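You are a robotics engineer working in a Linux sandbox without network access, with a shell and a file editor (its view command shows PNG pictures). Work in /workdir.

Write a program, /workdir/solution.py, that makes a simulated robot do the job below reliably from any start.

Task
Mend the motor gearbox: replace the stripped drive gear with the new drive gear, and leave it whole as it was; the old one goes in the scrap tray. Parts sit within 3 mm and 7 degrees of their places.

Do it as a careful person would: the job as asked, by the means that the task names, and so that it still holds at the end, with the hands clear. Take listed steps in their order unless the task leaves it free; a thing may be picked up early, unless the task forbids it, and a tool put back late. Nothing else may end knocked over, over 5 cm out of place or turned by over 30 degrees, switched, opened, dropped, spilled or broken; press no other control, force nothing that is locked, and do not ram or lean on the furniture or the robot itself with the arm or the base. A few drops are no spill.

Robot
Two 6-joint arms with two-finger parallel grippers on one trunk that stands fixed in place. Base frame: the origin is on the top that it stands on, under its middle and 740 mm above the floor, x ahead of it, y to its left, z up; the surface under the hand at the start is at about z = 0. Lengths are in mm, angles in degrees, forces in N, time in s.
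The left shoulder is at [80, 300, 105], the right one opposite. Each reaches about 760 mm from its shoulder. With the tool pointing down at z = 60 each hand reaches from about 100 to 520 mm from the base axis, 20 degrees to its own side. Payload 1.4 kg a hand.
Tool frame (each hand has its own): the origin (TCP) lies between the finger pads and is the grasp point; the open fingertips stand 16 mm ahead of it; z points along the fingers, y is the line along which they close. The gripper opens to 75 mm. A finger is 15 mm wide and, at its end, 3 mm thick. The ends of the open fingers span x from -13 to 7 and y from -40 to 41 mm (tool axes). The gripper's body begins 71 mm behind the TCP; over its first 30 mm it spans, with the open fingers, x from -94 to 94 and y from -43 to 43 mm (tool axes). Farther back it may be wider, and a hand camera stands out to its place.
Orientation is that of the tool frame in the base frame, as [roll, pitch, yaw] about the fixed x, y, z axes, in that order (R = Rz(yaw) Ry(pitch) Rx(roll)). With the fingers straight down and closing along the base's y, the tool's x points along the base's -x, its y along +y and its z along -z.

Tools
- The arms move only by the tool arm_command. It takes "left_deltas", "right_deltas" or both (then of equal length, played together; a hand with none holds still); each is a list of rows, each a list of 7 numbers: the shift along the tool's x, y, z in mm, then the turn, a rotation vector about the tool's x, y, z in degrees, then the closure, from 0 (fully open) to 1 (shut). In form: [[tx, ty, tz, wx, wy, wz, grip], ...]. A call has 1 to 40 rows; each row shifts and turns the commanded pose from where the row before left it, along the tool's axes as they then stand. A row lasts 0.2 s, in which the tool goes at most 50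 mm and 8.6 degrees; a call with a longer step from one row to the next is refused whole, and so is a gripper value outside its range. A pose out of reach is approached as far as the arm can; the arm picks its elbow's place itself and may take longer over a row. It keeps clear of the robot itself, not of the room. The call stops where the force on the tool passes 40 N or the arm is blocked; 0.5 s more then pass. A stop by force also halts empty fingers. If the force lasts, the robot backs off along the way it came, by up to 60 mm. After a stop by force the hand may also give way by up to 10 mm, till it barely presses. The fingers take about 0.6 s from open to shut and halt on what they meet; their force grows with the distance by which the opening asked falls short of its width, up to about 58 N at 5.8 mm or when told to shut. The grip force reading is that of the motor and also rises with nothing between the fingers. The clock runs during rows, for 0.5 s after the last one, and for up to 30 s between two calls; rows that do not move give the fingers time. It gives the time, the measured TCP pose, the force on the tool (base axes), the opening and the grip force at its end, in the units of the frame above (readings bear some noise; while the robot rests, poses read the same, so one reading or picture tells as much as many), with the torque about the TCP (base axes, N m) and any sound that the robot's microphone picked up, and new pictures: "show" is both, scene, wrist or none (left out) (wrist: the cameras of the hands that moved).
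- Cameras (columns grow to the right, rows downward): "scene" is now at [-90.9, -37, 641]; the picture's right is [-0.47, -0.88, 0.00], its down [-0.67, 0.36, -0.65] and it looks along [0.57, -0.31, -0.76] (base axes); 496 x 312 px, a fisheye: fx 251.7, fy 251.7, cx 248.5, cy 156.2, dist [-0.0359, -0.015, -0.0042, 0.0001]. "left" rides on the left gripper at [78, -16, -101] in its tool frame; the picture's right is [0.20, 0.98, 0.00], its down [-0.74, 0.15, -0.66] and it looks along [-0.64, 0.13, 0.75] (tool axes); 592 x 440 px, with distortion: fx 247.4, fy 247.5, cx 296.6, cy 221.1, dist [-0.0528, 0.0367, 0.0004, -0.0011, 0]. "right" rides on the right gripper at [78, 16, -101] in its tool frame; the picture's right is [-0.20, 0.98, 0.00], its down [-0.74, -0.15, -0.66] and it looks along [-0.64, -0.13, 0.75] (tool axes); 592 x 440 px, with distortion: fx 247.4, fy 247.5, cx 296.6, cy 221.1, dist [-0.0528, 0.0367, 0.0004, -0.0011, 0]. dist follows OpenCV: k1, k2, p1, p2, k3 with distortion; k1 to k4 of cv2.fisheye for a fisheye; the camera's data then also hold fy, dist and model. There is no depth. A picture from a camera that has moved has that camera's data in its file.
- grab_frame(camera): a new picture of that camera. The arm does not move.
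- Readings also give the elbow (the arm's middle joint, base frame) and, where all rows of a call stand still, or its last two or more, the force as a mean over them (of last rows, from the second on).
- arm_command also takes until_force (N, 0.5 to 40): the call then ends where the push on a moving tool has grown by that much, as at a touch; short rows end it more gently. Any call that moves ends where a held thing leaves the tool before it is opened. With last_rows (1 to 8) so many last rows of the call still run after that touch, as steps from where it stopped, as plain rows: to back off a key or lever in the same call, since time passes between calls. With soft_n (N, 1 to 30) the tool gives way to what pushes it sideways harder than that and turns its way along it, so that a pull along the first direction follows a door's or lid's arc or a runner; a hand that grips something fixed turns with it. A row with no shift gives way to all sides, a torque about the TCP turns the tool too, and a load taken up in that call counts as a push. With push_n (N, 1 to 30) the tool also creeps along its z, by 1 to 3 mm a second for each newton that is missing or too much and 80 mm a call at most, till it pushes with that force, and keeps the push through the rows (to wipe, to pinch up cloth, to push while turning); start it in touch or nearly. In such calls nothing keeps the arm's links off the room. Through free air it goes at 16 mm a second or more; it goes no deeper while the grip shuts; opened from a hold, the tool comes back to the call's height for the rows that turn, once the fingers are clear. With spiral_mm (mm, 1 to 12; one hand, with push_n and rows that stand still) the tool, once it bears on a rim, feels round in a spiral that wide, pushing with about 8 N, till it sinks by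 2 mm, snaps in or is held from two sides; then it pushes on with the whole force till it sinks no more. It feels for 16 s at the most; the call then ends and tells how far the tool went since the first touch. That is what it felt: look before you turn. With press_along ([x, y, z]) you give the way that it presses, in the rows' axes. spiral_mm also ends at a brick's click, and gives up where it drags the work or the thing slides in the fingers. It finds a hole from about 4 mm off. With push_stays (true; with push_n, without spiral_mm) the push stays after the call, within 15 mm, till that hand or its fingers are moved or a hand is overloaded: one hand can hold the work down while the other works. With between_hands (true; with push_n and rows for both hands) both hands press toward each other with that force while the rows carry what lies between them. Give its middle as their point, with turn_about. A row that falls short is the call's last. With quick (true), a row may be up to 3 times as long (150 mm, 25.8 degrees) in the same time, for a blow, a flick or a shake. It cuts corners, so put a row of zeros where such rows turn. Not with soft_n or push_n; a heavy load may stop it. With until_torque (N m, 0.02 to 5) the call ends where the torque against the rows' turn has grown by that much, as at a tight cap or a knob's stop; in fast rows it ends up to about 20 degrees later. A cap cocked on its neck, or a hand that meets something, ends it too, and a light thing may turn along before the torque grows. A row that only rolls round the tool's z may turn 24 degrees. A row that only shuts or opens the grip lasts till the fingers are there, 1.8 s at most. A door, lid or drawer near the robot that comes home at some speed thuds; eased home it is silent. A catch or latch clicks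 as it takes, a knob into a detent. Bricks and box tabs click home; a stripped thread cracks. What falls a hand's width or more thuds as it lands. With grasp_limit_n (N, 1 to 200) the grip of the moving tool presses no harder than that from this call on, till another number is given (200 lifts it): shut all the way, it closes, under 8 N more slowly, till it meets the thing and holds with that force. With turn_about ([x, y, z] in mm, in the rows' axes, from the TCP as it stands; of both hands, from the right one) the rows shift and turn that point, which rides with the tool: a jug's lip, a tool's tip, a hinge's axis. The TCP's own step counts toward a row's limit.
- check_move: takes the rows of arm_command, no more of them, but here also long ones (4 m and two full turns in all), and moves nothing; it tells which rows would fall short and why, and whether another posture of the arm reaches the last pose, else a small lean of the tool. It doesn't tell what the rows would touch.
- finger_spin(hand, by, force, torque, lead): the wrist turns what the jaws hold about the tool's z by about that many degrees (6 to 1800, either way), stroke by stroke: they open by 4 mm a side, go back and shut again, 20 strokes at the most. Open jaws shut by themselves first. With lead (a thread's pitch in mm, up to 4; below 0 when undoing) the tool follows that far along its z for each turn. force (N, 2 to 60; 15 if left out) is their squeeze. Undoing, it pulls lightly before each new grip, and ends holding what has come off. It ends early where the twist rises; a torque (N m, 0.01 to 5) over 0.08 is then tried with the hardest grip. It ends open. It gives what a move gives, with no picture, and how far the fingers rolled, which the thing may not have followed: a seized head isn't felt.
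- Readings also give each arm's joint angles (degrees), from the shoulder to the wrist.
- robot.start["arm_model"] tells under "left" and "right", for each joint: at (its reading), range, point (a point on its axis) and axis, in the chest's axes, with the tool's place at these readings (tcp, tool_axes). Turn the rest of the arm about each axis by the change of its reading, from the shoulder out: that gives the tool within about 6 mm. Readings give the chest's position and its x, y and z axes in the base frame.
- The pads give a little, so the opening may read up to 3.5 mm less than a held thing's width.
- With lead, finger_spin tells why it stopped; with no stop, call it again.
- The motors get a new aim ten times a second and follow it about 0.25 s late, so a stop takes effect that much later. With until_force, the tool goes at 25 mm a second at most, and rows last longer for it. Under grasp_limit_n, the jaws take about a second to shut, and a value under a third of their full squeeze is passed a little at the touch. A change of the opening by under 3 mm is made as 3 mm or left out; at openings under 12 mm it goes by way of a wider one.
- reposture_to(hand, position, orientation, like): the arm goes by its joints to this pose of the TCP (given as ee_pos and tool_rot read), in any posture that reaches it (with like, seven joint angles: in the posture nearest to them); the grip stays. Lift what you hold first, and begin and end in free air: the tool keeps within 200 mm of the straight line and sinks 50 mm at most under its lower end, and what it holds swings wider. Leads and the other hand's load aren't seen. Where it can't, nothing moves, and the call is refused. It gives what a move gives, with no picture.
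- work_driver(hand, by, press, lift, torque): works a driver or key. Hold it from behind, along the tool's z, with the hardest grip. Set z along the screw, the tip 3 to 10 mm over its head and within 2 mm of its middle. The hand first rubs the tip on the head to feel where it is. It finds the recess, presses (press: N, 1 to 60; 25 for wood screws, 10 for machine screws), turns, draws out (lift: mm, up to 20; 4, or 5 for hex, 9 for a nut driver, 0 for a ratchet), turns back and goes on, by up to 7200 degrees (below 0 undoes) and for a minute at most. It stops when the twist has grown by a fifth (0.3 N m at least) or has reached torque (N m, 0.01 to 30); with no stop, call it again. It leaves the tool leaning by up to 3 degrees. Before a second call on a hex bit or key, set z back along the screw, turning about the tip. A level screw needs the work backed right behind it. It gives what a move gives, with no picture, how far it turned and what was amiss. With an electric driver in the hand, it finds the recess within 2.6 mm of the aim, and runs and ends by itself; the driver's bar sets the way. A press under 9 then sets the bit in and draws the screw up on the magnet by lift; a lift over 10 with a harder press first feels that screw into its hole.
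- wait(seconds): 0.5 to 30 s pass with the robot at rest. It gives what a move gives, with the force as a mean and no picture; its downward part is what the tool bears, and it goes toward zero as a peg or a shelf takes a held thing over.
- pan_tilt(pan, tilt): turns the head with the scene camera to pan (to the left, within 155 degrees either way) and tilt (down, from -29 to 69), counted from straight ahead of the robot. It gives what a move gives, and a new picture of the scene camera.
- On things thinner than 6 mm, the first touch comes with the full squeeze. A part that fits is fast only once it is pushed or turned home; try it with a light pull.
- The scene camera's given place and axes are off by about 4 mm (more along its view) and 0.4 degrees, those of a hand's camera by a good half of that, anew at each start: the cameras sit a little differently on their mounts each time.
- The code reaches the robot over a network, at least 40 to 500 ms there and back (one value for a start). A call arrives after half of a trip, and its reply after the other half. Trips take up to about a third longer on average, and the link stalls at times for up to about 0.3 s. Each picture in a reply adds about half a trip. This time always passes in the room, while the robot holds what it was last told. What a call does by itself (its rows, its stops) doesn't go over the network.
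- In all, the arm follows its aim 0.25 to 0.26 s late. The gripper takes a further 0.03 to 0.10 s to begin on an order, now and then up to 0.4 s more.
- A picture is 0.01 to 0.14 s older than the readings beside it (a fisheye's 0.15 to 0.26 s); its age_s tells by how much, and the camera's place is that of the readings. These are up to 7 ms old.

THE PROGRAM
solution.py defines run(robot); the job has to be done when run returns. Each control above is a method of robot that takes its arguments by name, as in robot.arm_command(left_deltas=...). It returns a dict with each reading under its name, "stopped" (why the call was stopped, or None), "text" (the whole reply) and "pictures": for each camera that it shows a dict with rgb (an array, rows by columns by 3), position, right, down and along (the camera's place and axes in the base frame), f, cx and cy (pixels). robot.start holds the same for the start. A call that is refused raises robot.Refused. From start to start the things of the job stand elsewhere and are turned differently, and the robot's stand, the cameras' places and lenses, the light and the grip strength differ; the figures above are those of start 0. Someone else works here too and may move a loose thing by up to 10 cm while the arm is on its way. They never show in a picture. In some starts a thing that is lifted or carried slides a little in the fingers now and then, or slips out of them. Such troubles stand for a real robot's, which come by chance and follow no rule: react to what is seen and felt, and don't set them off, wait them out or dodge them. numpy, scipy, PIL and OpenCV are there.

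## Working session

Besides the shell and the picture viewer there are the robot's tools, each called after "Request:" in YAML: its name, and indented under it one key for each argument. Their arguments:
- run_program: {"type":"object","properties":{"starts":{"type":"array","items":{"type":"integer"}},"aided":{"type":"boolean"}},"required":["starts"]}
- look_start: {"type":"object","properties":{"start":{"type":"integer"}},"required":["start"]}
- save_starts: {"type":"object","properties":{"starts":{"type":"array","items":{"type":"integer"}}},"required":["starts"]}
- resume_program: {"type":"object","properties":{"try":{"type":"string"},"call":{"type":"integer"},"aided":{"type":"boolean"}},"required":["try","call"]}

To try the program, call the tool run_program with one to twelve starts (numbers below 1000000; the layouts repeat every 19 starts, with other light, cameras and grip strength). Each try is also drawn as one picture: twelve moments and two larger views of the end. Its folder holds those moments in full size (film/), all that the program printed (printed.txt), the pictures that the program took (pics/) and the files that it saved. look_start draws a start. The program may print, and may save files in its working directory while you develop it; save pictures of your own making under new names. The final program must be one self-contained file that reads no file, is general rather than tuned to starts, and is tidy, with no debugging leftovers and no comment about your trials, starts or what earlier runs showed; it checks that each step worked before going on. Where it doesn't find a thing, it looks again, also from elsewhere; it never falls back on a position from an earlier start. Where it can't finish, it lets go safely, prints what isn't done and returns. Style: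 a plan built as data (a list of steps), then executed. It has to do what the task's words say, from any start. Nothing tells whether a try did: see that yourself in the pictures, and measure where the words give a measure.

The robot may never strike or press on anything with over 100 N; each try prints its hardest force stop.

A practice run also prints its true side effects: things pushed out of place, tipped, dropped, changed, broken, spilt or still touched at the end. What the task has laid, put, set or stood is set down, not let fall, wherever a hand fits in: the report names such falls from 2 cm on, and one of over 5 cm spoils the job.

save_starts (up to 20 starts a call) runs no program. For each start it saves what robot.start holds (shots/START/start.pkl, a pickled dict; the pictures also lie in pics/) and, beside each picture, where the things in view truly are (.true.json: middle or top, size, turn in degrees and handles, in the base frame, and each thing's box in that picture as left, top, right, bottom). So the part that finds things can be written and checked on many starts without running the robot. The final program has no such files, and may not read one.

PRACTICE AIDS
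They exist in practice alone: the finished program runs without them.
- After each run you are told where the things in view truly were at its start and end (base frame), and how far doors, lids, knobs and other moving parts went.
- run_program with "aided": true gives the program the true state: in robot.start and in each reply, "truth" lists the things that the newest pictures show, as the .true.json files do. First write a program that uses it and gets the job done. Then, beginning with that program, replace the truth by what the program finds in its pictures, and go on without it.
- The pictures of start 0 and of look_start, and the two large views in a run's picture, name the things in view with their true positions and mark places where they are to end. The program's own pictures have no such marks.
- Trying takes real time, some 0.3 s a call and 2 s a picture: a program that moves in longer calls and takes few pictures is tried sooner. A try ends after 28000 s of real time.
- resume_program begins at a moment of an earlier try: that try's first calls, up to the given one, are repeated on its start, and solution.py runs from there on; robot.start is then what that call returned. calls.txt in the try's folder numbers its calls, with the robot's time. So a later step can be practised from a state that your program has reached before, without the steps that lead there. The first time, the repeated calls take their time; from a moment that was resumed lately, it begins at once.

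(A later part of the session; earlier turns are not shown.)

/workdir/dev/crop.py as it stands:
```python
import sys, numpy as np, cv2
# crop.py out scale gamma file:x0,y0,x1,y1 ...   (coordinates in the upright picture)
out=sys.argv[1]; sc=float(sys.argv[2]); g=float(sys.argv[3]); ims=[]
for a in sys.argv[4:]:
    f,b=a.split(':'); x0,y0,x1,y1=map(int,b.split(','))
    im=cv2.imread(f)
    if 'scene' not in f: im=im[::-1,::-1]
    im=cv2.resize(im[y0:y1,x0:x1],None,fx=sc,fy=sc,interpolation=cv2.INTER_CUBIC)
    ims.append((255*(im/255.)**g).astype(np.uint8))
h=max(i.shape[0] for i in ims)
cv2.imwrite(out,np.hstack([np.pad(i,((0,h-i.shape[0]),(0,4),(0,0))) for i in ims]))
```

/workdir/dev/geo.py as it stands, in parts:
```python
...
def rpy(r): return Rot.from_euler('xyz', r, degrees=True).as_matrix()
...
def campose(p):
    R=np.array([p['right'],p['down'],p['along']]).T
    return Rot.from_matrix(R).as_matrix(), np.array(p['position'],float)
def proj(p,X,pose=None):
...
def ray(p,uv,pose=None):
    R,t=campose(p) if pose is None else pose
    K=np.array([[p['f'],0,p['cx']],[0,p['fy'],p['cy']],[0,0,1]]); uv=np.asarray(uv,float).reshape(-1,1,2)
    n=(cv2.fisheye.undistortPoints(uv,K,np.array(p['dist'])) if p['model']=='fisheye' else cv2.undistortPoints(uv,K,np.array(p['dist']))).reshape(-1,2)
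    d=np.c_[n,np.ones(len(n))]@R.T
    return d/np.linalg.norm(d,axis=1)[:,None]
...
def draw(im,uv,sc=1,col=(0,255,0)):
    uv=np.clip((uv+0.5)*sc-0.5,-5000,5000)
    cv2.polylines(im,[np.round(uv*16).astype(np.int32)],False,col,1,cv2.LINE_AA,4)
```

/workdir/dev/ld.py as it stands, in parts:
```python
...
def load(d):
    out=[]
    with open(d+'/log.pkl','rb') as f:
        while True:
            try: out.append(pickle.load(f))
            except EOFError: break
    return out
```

View /tmp/a.png

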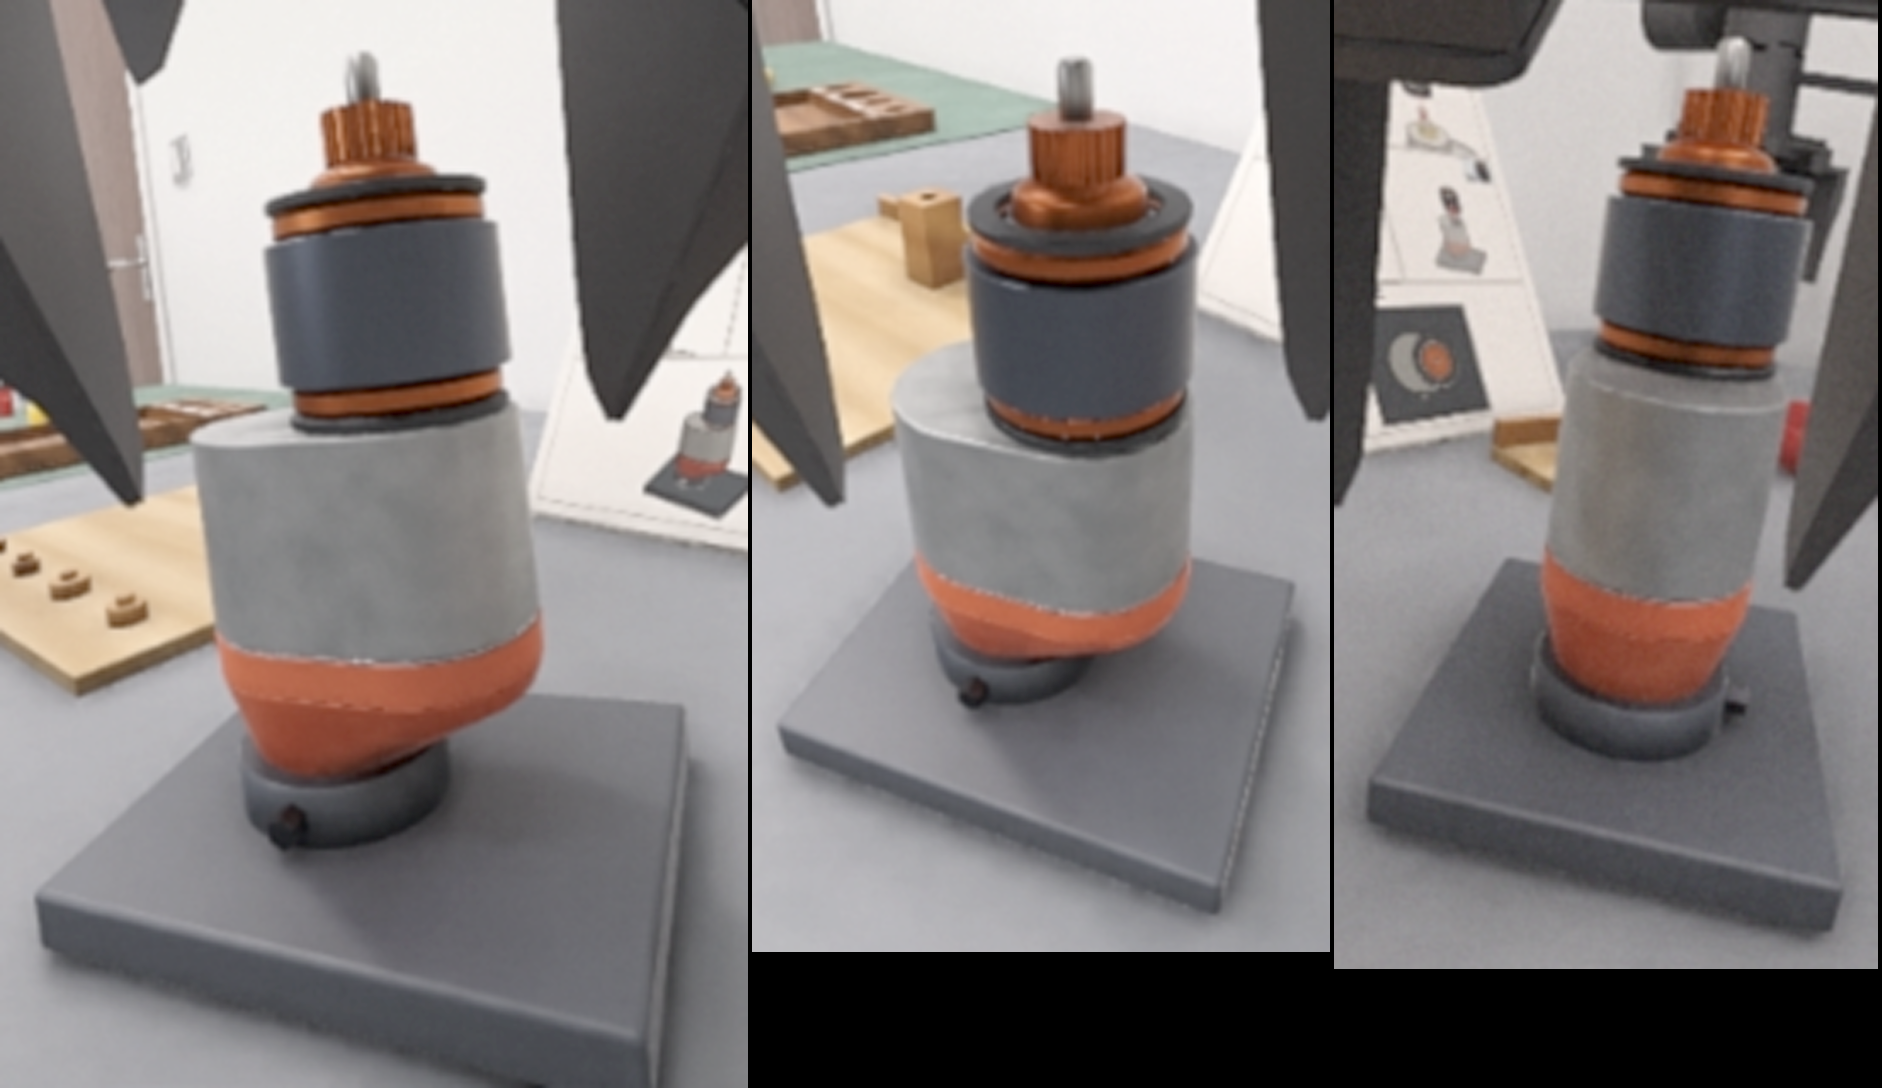

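```bash
cd /workdir/dev; cat > /tmp/o.py <<'E'
import sys; sys.path.insert(0,'/workdir/dev')
from geo import *; import pickle
ims=[]
for s in range(19):
    r=pickle.load(open(f'/workdir/shots/{s}/start.pkl','rb'))
    for side in ('left','right'):
        p=r['pictures'][side]
        Rt=rpy(r[side+'_tool_rot']); R,t=campose(p); print(s,side[0],Rt.T@(t-r[side+'_ee_pos']), Rot.from_matrix(Rt.T@R).as_euler('xyz',degrees=True),p['f'],p['fy'],p['cx'],p['cy'],list(map(float,p['dist'])),p['rgb'].shape)
    p=r['pictures']['right']; im=p['rgb'][:,:,::-1].copy()
    Rt=rpy(r['right_tool_rot']); 
    for y in (-37.5,37.5):
        X=np.array([[0,y,0],[0,y,16]])@Rt.T+r['right_ee_pos']; draw(im,proj(p,X))
    ims.append(im[::-1,::-1][:300,50:510])
cv2.imwrite('/tmp/a.png',np.vstack([np.hstack(ims[i:i+4]) for i in (0,4,8,12)]))
E
python3 /tmp/o.py
```

```text
0 l [ 78.17 -16.6  -99.51] [-41.07   0.06  78.24] 247.4 247.5 296.6 221.1 [-0.0528, 0.0367, 0.0004, -0.0011, 0.0] (440, 592, 3)
0 r [ 78.78  17.22 -99.22] [-41.08   0.09 101.61] 247.4 247.5 296.6 221.1 [-0.0528, 0.0367, 0.0004, -0.0011, 0.0] (440, 592, 3)
1 l [ 78.28 -16.39 -99.36] [-41.15  -0.04  78.3 ] 247.4 247.5 296.6 221.1 [-0.0528, 0.0367, 0.0004, -0.0011, 0.0] (440, 592, 3)
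1 r [ 77.36  16.73 -99.53] [-41.08   0.   101.73] 247.4 247.5 296.6 221.1 [-0.0528, 0.0367, 0.0004, -0.0011, 0.0] (440, 592, 3)
2 l [ 78.2  -15.93 -99.38] [-41.06   0.07  78.22] 247.4 247.5 296.6 221.1 [-0.0528, 0.0367, 0.0004, -0.0011, 0.0] (440, 592, 3)
2 r [ 77.24  15.41 -99.42] [-41.07   0.02 101.68] 247.4 247.5 296.6 221.1 [-0.0528, 0.0367, 0.0004, -0.0011, 0.0] (440, 592, 3)
3 l [ 78.33 -16.1  -99.74] [-41.    -0.04  78.26] 247.4 247.5 296.6 221.1 [-0.0528, 0.0367, 0.0004, -0.0011, 0.0] (440, 592, 3)
3 r [ 77.16  16.3  -99.63] [-41.02  -0.07 101.66] 247.4 247.5 296.6 221.1 [-0.0528, 0.0367, 0.0004, -0.0011, 0.0] (440, 592, 3)
4 l [ 78.23 -15.98 -99.73] [-41.07  -0.03  78.37] 247.4 247.5 296.6 221.1 [-0.0528, 0.0367, 0.0004, -0.0011, 0.0] (440, 592, 3)
4 r [ 78.47  15.09 -99.58] [-41.09  -0.05 101.75] 247.4 247.5 296.6 221.1 [-0.0528, 0.0367, 0.0004, -0.0011, 0.0] (440, 592, 3)
5 l [ 78.6  -16.19 -99.29] [-41.     0.07  78.29] 247.4 247.5 296.6 221.1 [-0.0528, 0.0367, 0.0004, -0.0011, 0.0] (440, 592, 3)
5 r [ 76.59  16.3  -99.17] [-40.91   0.04 101.72] 247.4 247.5 296.6 221.1 [-0.0528, 0.0367, 0.0004, -0.0011, 0.0] (440, 592, 3)
6 l [ 78.08 -16.06 -99.54] [-41.1   -0.03  78.22] 247.4 247.5 296.6 221.1 [-0.0528, 0.0367, 0.0004, -0.0011, 0.0] (440, 592, 3)
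6 r [ 77.96  15.28 -99.31] [-41.08  -0.02 101.68] 247.4 247.5 296.6 221.1 [-0.0528, 0.0367, 0.0004, -0.0011, 0.0] (440, 592, 3)
7 l [ 77.83 -16.35 -99.44] [-40.96  -0.03  78.28] 247.4 247.5 296.6 221.1 [-0.0528, 0.0367, 0.0004, -0.0011, 0.0] (440, 592, 3)
7 r [ 79.1   16.06 -99.16] [-41.02  -0.04 101.74] 247.4 247.5 296.6 221.1 [-0.0528, 0.0367, 0.0004, -0.0011, 0.0] (440, 592, 3)
8 l [ 77.78 -15.89 -99.71] [-41.    -0.07  78.29] 247.4 247.5 296.6 221.1 [-0.0528, 0.0367, 0.0004, -0.0011, 0.0] (440, 592, 3)
8 r [ 77.74  15.59 -99.49] [-41.1   -0.07 101.74] 247.4 247.5 296.6 221.1 [-0.0528, 0.0367, 0.0004, -0.0011, 0.0] (440, 592, 3)
9 l [ 77.76 -15.79 -99.64] [-40.99  -0.    78.31] 247.4 247.5 296.6 221.1 [-0.0528, 0.0367, 0.0004, -0.0011, 0.0] (440, 592, 3)
9 r [ 78.32  15.16 -99.62] [-41.01   0.02 101.68] 247.4 247.5 296.6 221.1 [-0.0528, 0.0367, 0.0004, -0.0011, 0.0] (440, 592, 3)
10 l [ 77.88 -16.42 -99.6 ] [-41.01  -0.07  78.37] 247.4 247.5 296.6 221.1 [-0.0528, 0.0367, 0.0004, -0.0011, 0.0] (440, 592, 3)
10 r [ 79.15  15.98 -98.98] [-40.98  -0.12 101.72] 247.4 247.5 296.6 221.1 [-0.0528, 0.0367, 0.0004, -0.0011, 0.0] (440, 592, 3)
11 l [ 77.92 -16.79 -99.24] [-40.95   0.03  78.24] 247.4 247.5 296.6 221.1 [-0.0528, 0.0367, 0.0004, -0.0011, 0.0] (440, 592, 3)
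11 r [ 78.6   17.15 -99.29] [-41.     0.03 101.62] 247.4 247.5 296.6 221.1 [-0.0528, 0.0367, 0.0004, -0.0011, 0.0] (440, 592, 3)
12 l [ 77.89 -16.29 -99.21] [-40.96  -0.09  78.2 ] 247.4 247.5 296.6 221.1 [-0.0528, 0.0367, 0.0004, -0.0011, 0.0] (440, 592, 3)
12 r [ 78.74  17.48 -99.35] [-40.97  -0.04 101.7 ] 247.4 247.5 296.6 221.1 [-0.0528, 0.0367, 0.0004, -0.0011, 0.0] (440, 592, 3)
13 l [ 77.35 -16.02 -99.58] [-41.05   0.01  78.22] 247.4 247.5 296.6 221.1 [-0.0528, 0.0367, 0.0004, -0.0011, 0.0] (440, 592, 3)
13 r [ 79.16  16.32 -99.71] [-41.05   0.   101.7 ] 247.4 247.5 296.6 221.1 [-0.0528, 0.0367, 0.0004, -0.0011, 0.0] (440, 592, 3)
14 l [ 78.14 -16.32 -99.07] [-41.05  -0.07  78.25] 247.4 247.5 296.6 221.1 [-0.0528, 0.0367, 0.0004, -0.0011, 0.0] (440, 592, 3)
14 r [ 78.31  17.26 -99.2 ] [-41.05  -0.04 101.65] 247.4 247.5 296.6 221.1 [-0.0528, 0.0367, 0.0004, -0.0011, 0.0] (440, 592, 3)
15 l [ 78.35 -15.79 -99.24] [-41.15  -0.02  78.35] 247.4 247.5 296.6 221.1 [-0.0528, 0.0367, 0.0004, -0.0011, 0.0] (440, 592, 3)
15 r [ 77.27  15.82 -99.76] [-41.11   0.09 101.78] 247.4 247.5 296.6 221.1 [-0.0528, 0.0367, 0.0004, -0.0011, 0.0] (440, 592, 3)
16 l [ 78.75 -16.2  -99.73] [-41.14   0.06  78.37] 247.4 247.5 296.6 221.1 [-0.0528, 0.0367, 0.0004, -0.0011, 0.0] (440, 592, 3)
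16 r [ 77.71  17.23 -99.11] [-41.05   0.13 101.74] 247.4 247.5 296.6 221.1 [-0.0528, 0.0367, 0.0004, -0.0011, 0.0] (440, 592, 3)
17 l [ 78.32 -16.26 -99.31] [-41.07   0.    78.31] 247.4 247.5 296.6 221.1 [-0.0528, 0.0367, 0.0004, -0.0011, 0.0] (440, 592, 3)
17 r [ 77.41  16.95 -99.52] [-41.04  -0.   101.7 ] 247.4 247.5 296.6 221.1 [-0.0528, 0.0367, 0.0004, -0.0011, 0.0] (440, 592, 3)
18 l [ 78.25 -16.02 -99.77] [-40.99  -0.1   78.24] 247.4 247.5 296.6 221.1 [-0.0528, 0.0367, 0.0004, -0.0011, 0.0] (440, 592, 3)
18 r [ 77.34  16.49 -99.49] [-41.08  -0.09 101.65] 247.4 247.5 296.6 221.1 [-0.0528, 0.0367, 0.0004, -0.0011, 0.0] (440, 592, 3)
```

View /tmp/a.png

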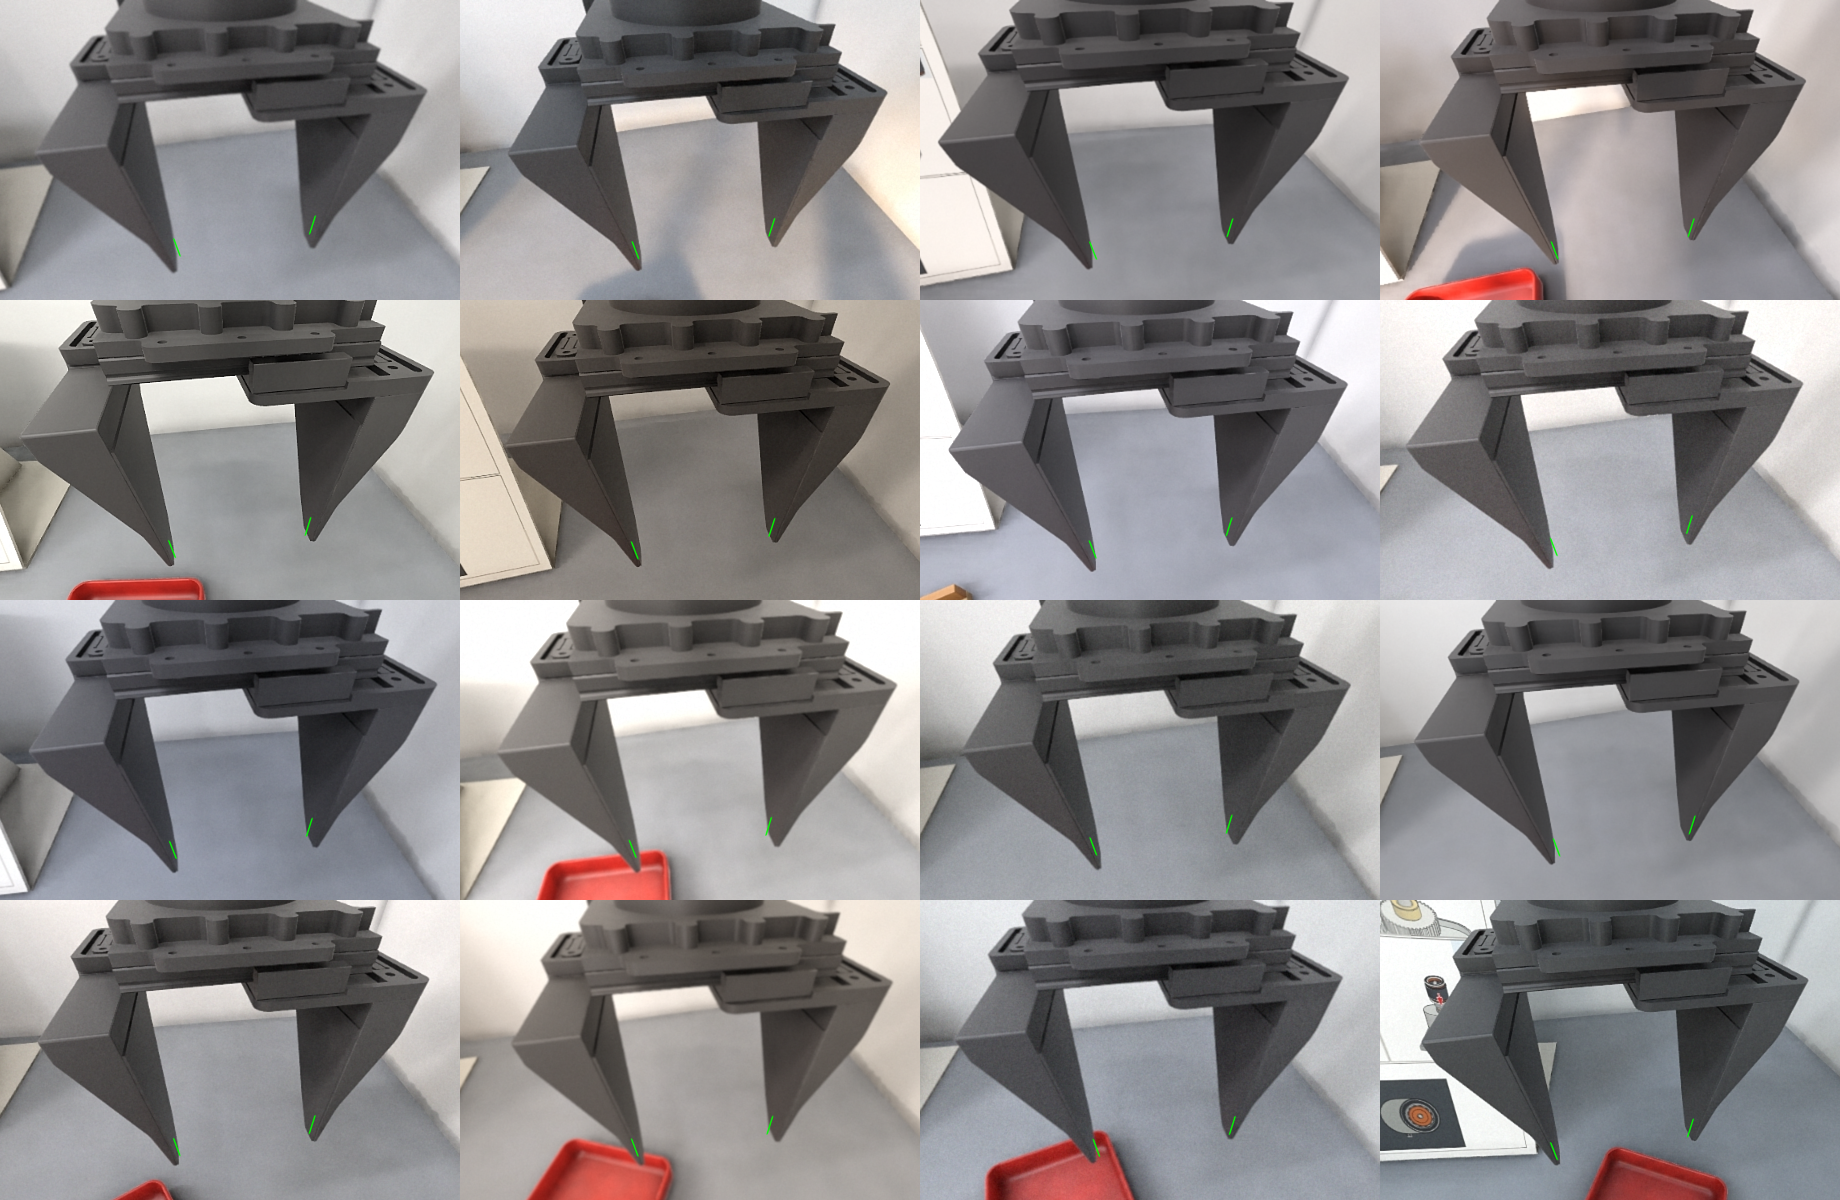

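```bash
cd /workdir; cat > dev/grid.py <<'E'
import sys, numpy as np, cv2
# grid.py out scale gamma file:x0,y0,x1,y1 ... upright coordinates with tick grid
out=sys.argv[1]; sc=float(sys.argv[2]); g=float(sys.argv[3]); ims=[]
for a in sys.argv[4:]:
    f,b=a.split(':'); x0,y0,x1,y1=map(int,b.split(','))
    im=cv2.imread(f)
    if 'scene' not in f: im=im[::-1,::-1]
    im=cv2.resize(im[y0:y1,x0:x1],None,fx=sc,fy=sc,interpolation=cv2.INTER_CUBIC)
    im=(255*(im/255.)**g).astype(np.uint8)
    for x in range((x0+19)//20*20,x1,20):
        cv2.putText(im,str(x),(int((x-x0+.5)*sc)-12,12),0,0.4,(0,0,255),1)
        for y in range((y0+19)//20*20,y1,20):
            cv2.circle(im,(int((x-x0+.5)*sc),int((y-y0+.5)*sc)),1,(0,0,255),-1)
    for y in range((y0+19)//20*20,y1,20): cv2.putText(im,str(y),(0,int((y-y0+.5)*sc)+4),0,0.4,(0,0,255),1)
    ims.append(im)
h=max(i.shape[0] for i in ims)
cv2.imwrite(out,np.hstack([np.pad(i,((0,h-i.shape[0]),(0,4),(0,0))) for i in ims]))
E
python3 dev/grid.py /tmp/a.png 4 0.55 runs/003_start2/pics/006_left.png:100,0,510,290; python3 dev/grid.py /tmp/b.png 4 0.55 runs/002_start2/pics/016_left.png:140,0,440,290 runs/003_start2/pics/037_right.png:170,140,320,330
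```

```text
(no output)
```

View /tmp/a.png

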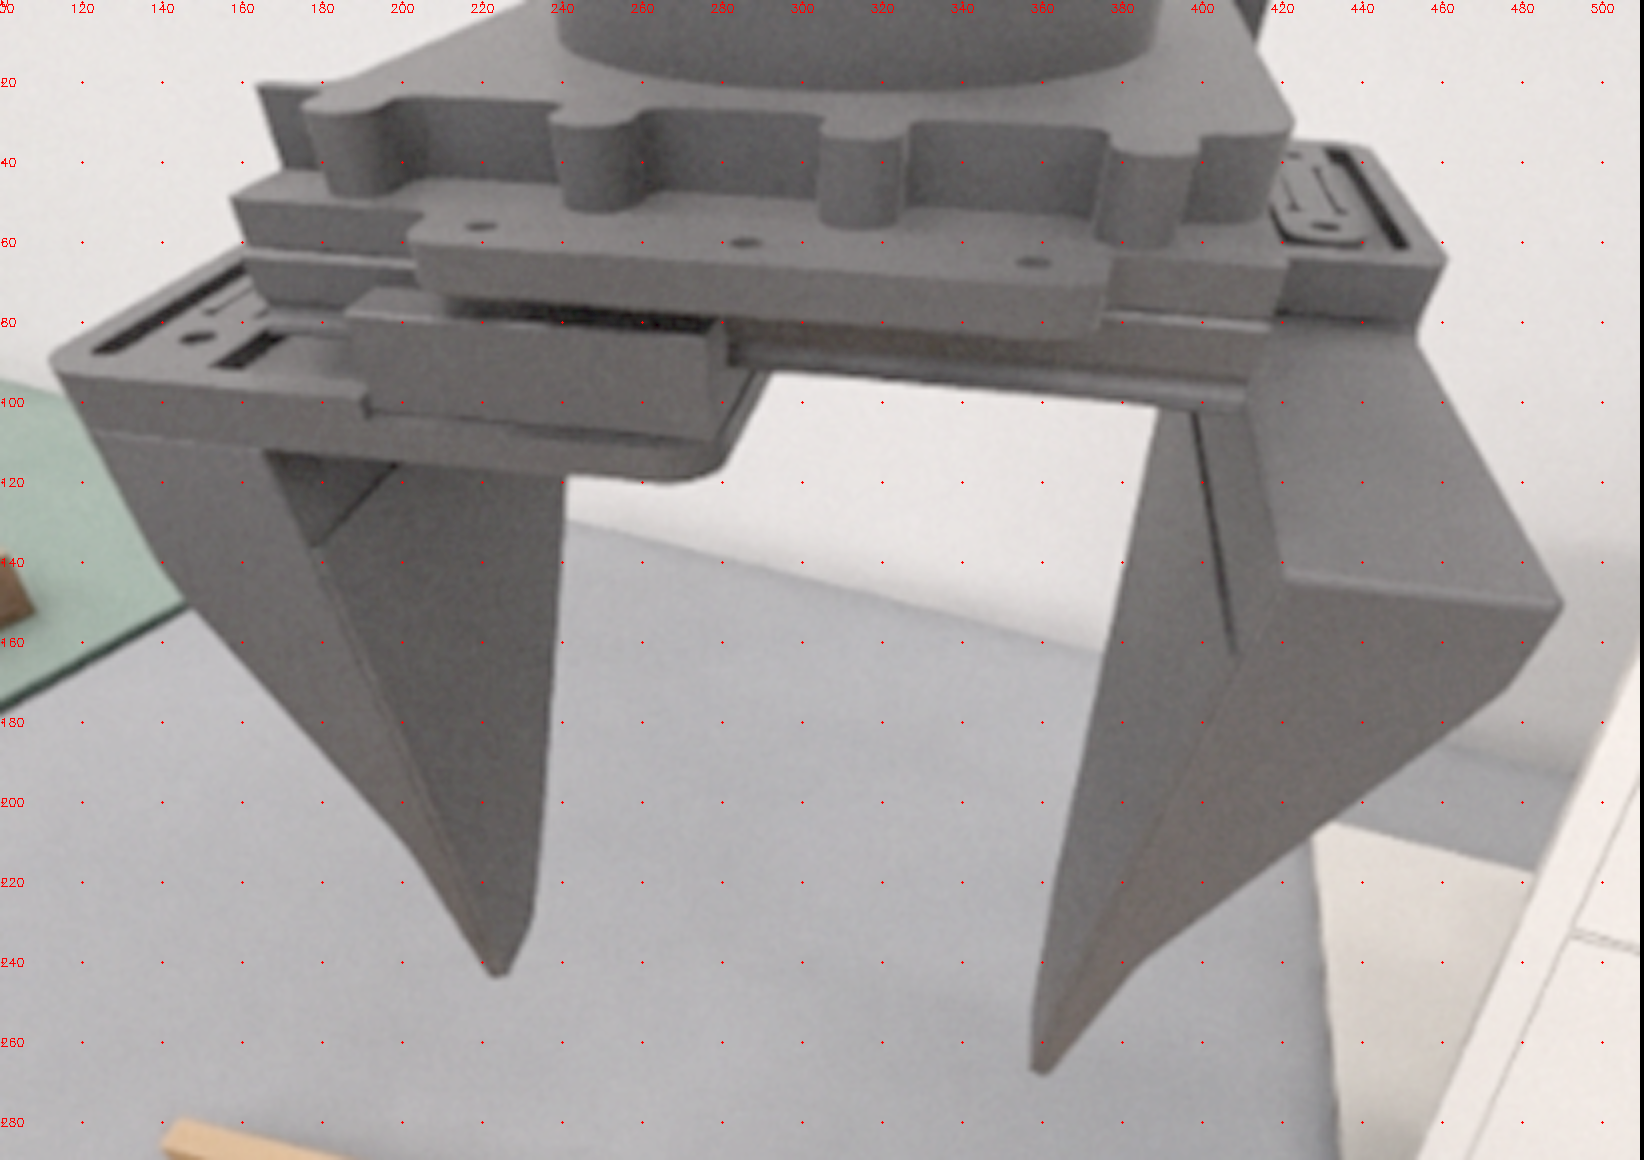

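View /tmp/b.png

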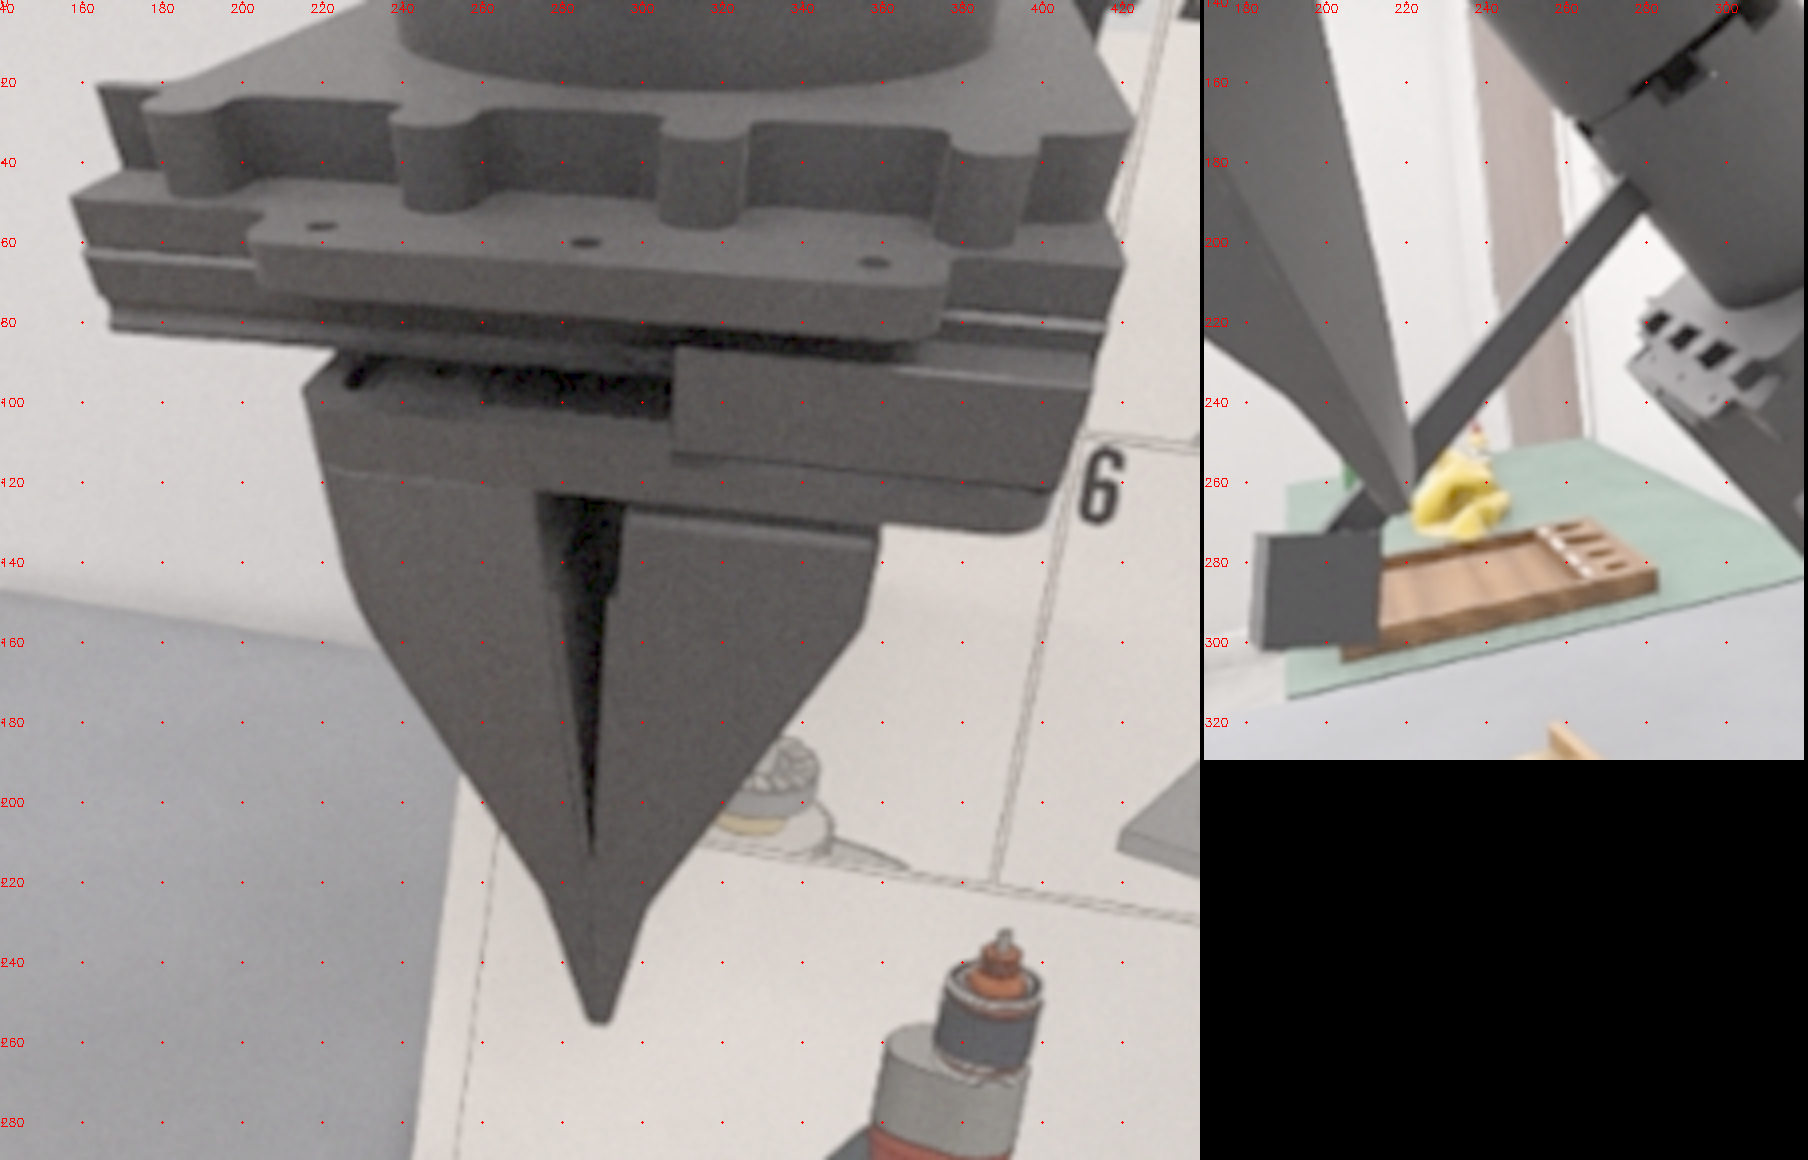

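```bash
cd /workdir/dev; cat > /tmp/o.py <<'E'
import sys; sys.path.insert(0,'/workdir/dev')
from geo import *; import pickle
r=pickle.load(open(f'/workdir/shots/2/start.pkl','rb')); p=r['pictures']['left']
pose=(Rot.from_euler('xyz',[-41.05,0,78.28],degrees=True).as_matrix(),np.array([78,-16,-99.5]))
def R_(u): return ray(p,[591-u[0],439-u[1]],pose)[0]
def tri(a,b,s):
    A=np.c_[R_(a),-R_(b)]; x=np.linalg.lstsq(A,np.array([0,s*37.45,0]),rcond=None)[0]
    return pose[1]+R_(b)*x[1], A@x-[0,s*37.45,0]
for a,b in [((224,243.5),(288,255.3)),((201,209),(275,222)),((141,143),(229,152)),((112,89),(215,97)),((165.5,112),(273,122))]: print(tri(a,b,1))
for a,b in [((360,268),(290.5,255.5)),((384,240),(301,226)),((476,171),(355.5,156)),((490,150),(359.5,134.5)),((421,143),(296,127))]: print(tri(a,b,-1))
for u,y in [((232.5,229),37.5),((240,140),37.5),((241,119),37.5),((357.3,256),-37.5),((374,165),-37.5),((389,101),-37.5)]:
    d=R_(u); print(u,pose[1]+d*(y-pose[1][1])/d[1])
E
python3 /tmp/o.py
```

```text
(array([ 6.84,  2.35, 15.97]), array([-0.12, -0.  , -0.08]))
(array([  7.44,   7.83, -11.71]), array([-0.4 , -0.01, -0.32]))
(array([  5.94,  23.86, -46.57]), array([ 0.31, -0.01,  0.42]))
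(array([  5.52,  24.64, -66.53]), array([ 0.13, -0.  ,  0.29]))
(array([  7.96,   5.37, -61.33]), array([ 0.05, -0.  ,  0.09]))
(array([ 7.01,  0.9 , 15.44]), array([0.13, 0.  , 0.08]))
(array([  6.9 ,  -4.35, -11.17]), array([0.26, 0.  , 0.2 ]))
(array([  6.65, -21.77, -51.69]), array([0.  , 0.  , 0.01]))
(array([  6.57, -21.58, -59.46]), array([0.11, 0.  , 0.2 ]))
(array([  7.94,  -1.96, -60.43]), array([0.29, 0.01, 0.51]))
(232.5, 229) [-2.25 37.5  13.06]
(240, 140) [-33.57  37.5  -26.3 ]
(241, 119) [-39.33  37.5  -35.48]
(357.3, 256) [-11.1  -37.5   31.79]
(374, 165) [-45.92 -37.5  -11.95]
(389, 101) [-56.08 -37.5  -44.65]
```

```bash
cd /workdir; P=runs/003_start2/pics; python3 dev/crop.py /tmp/a.png 4 1 $P/011_left.png:80,140,520,420; python3 dev/crop.py /tmp/b.png 5 0.9 $P/027_right.png:180,230,420,440 $P/022_left.png:235,270,375,440
```

```text
(no output)
```

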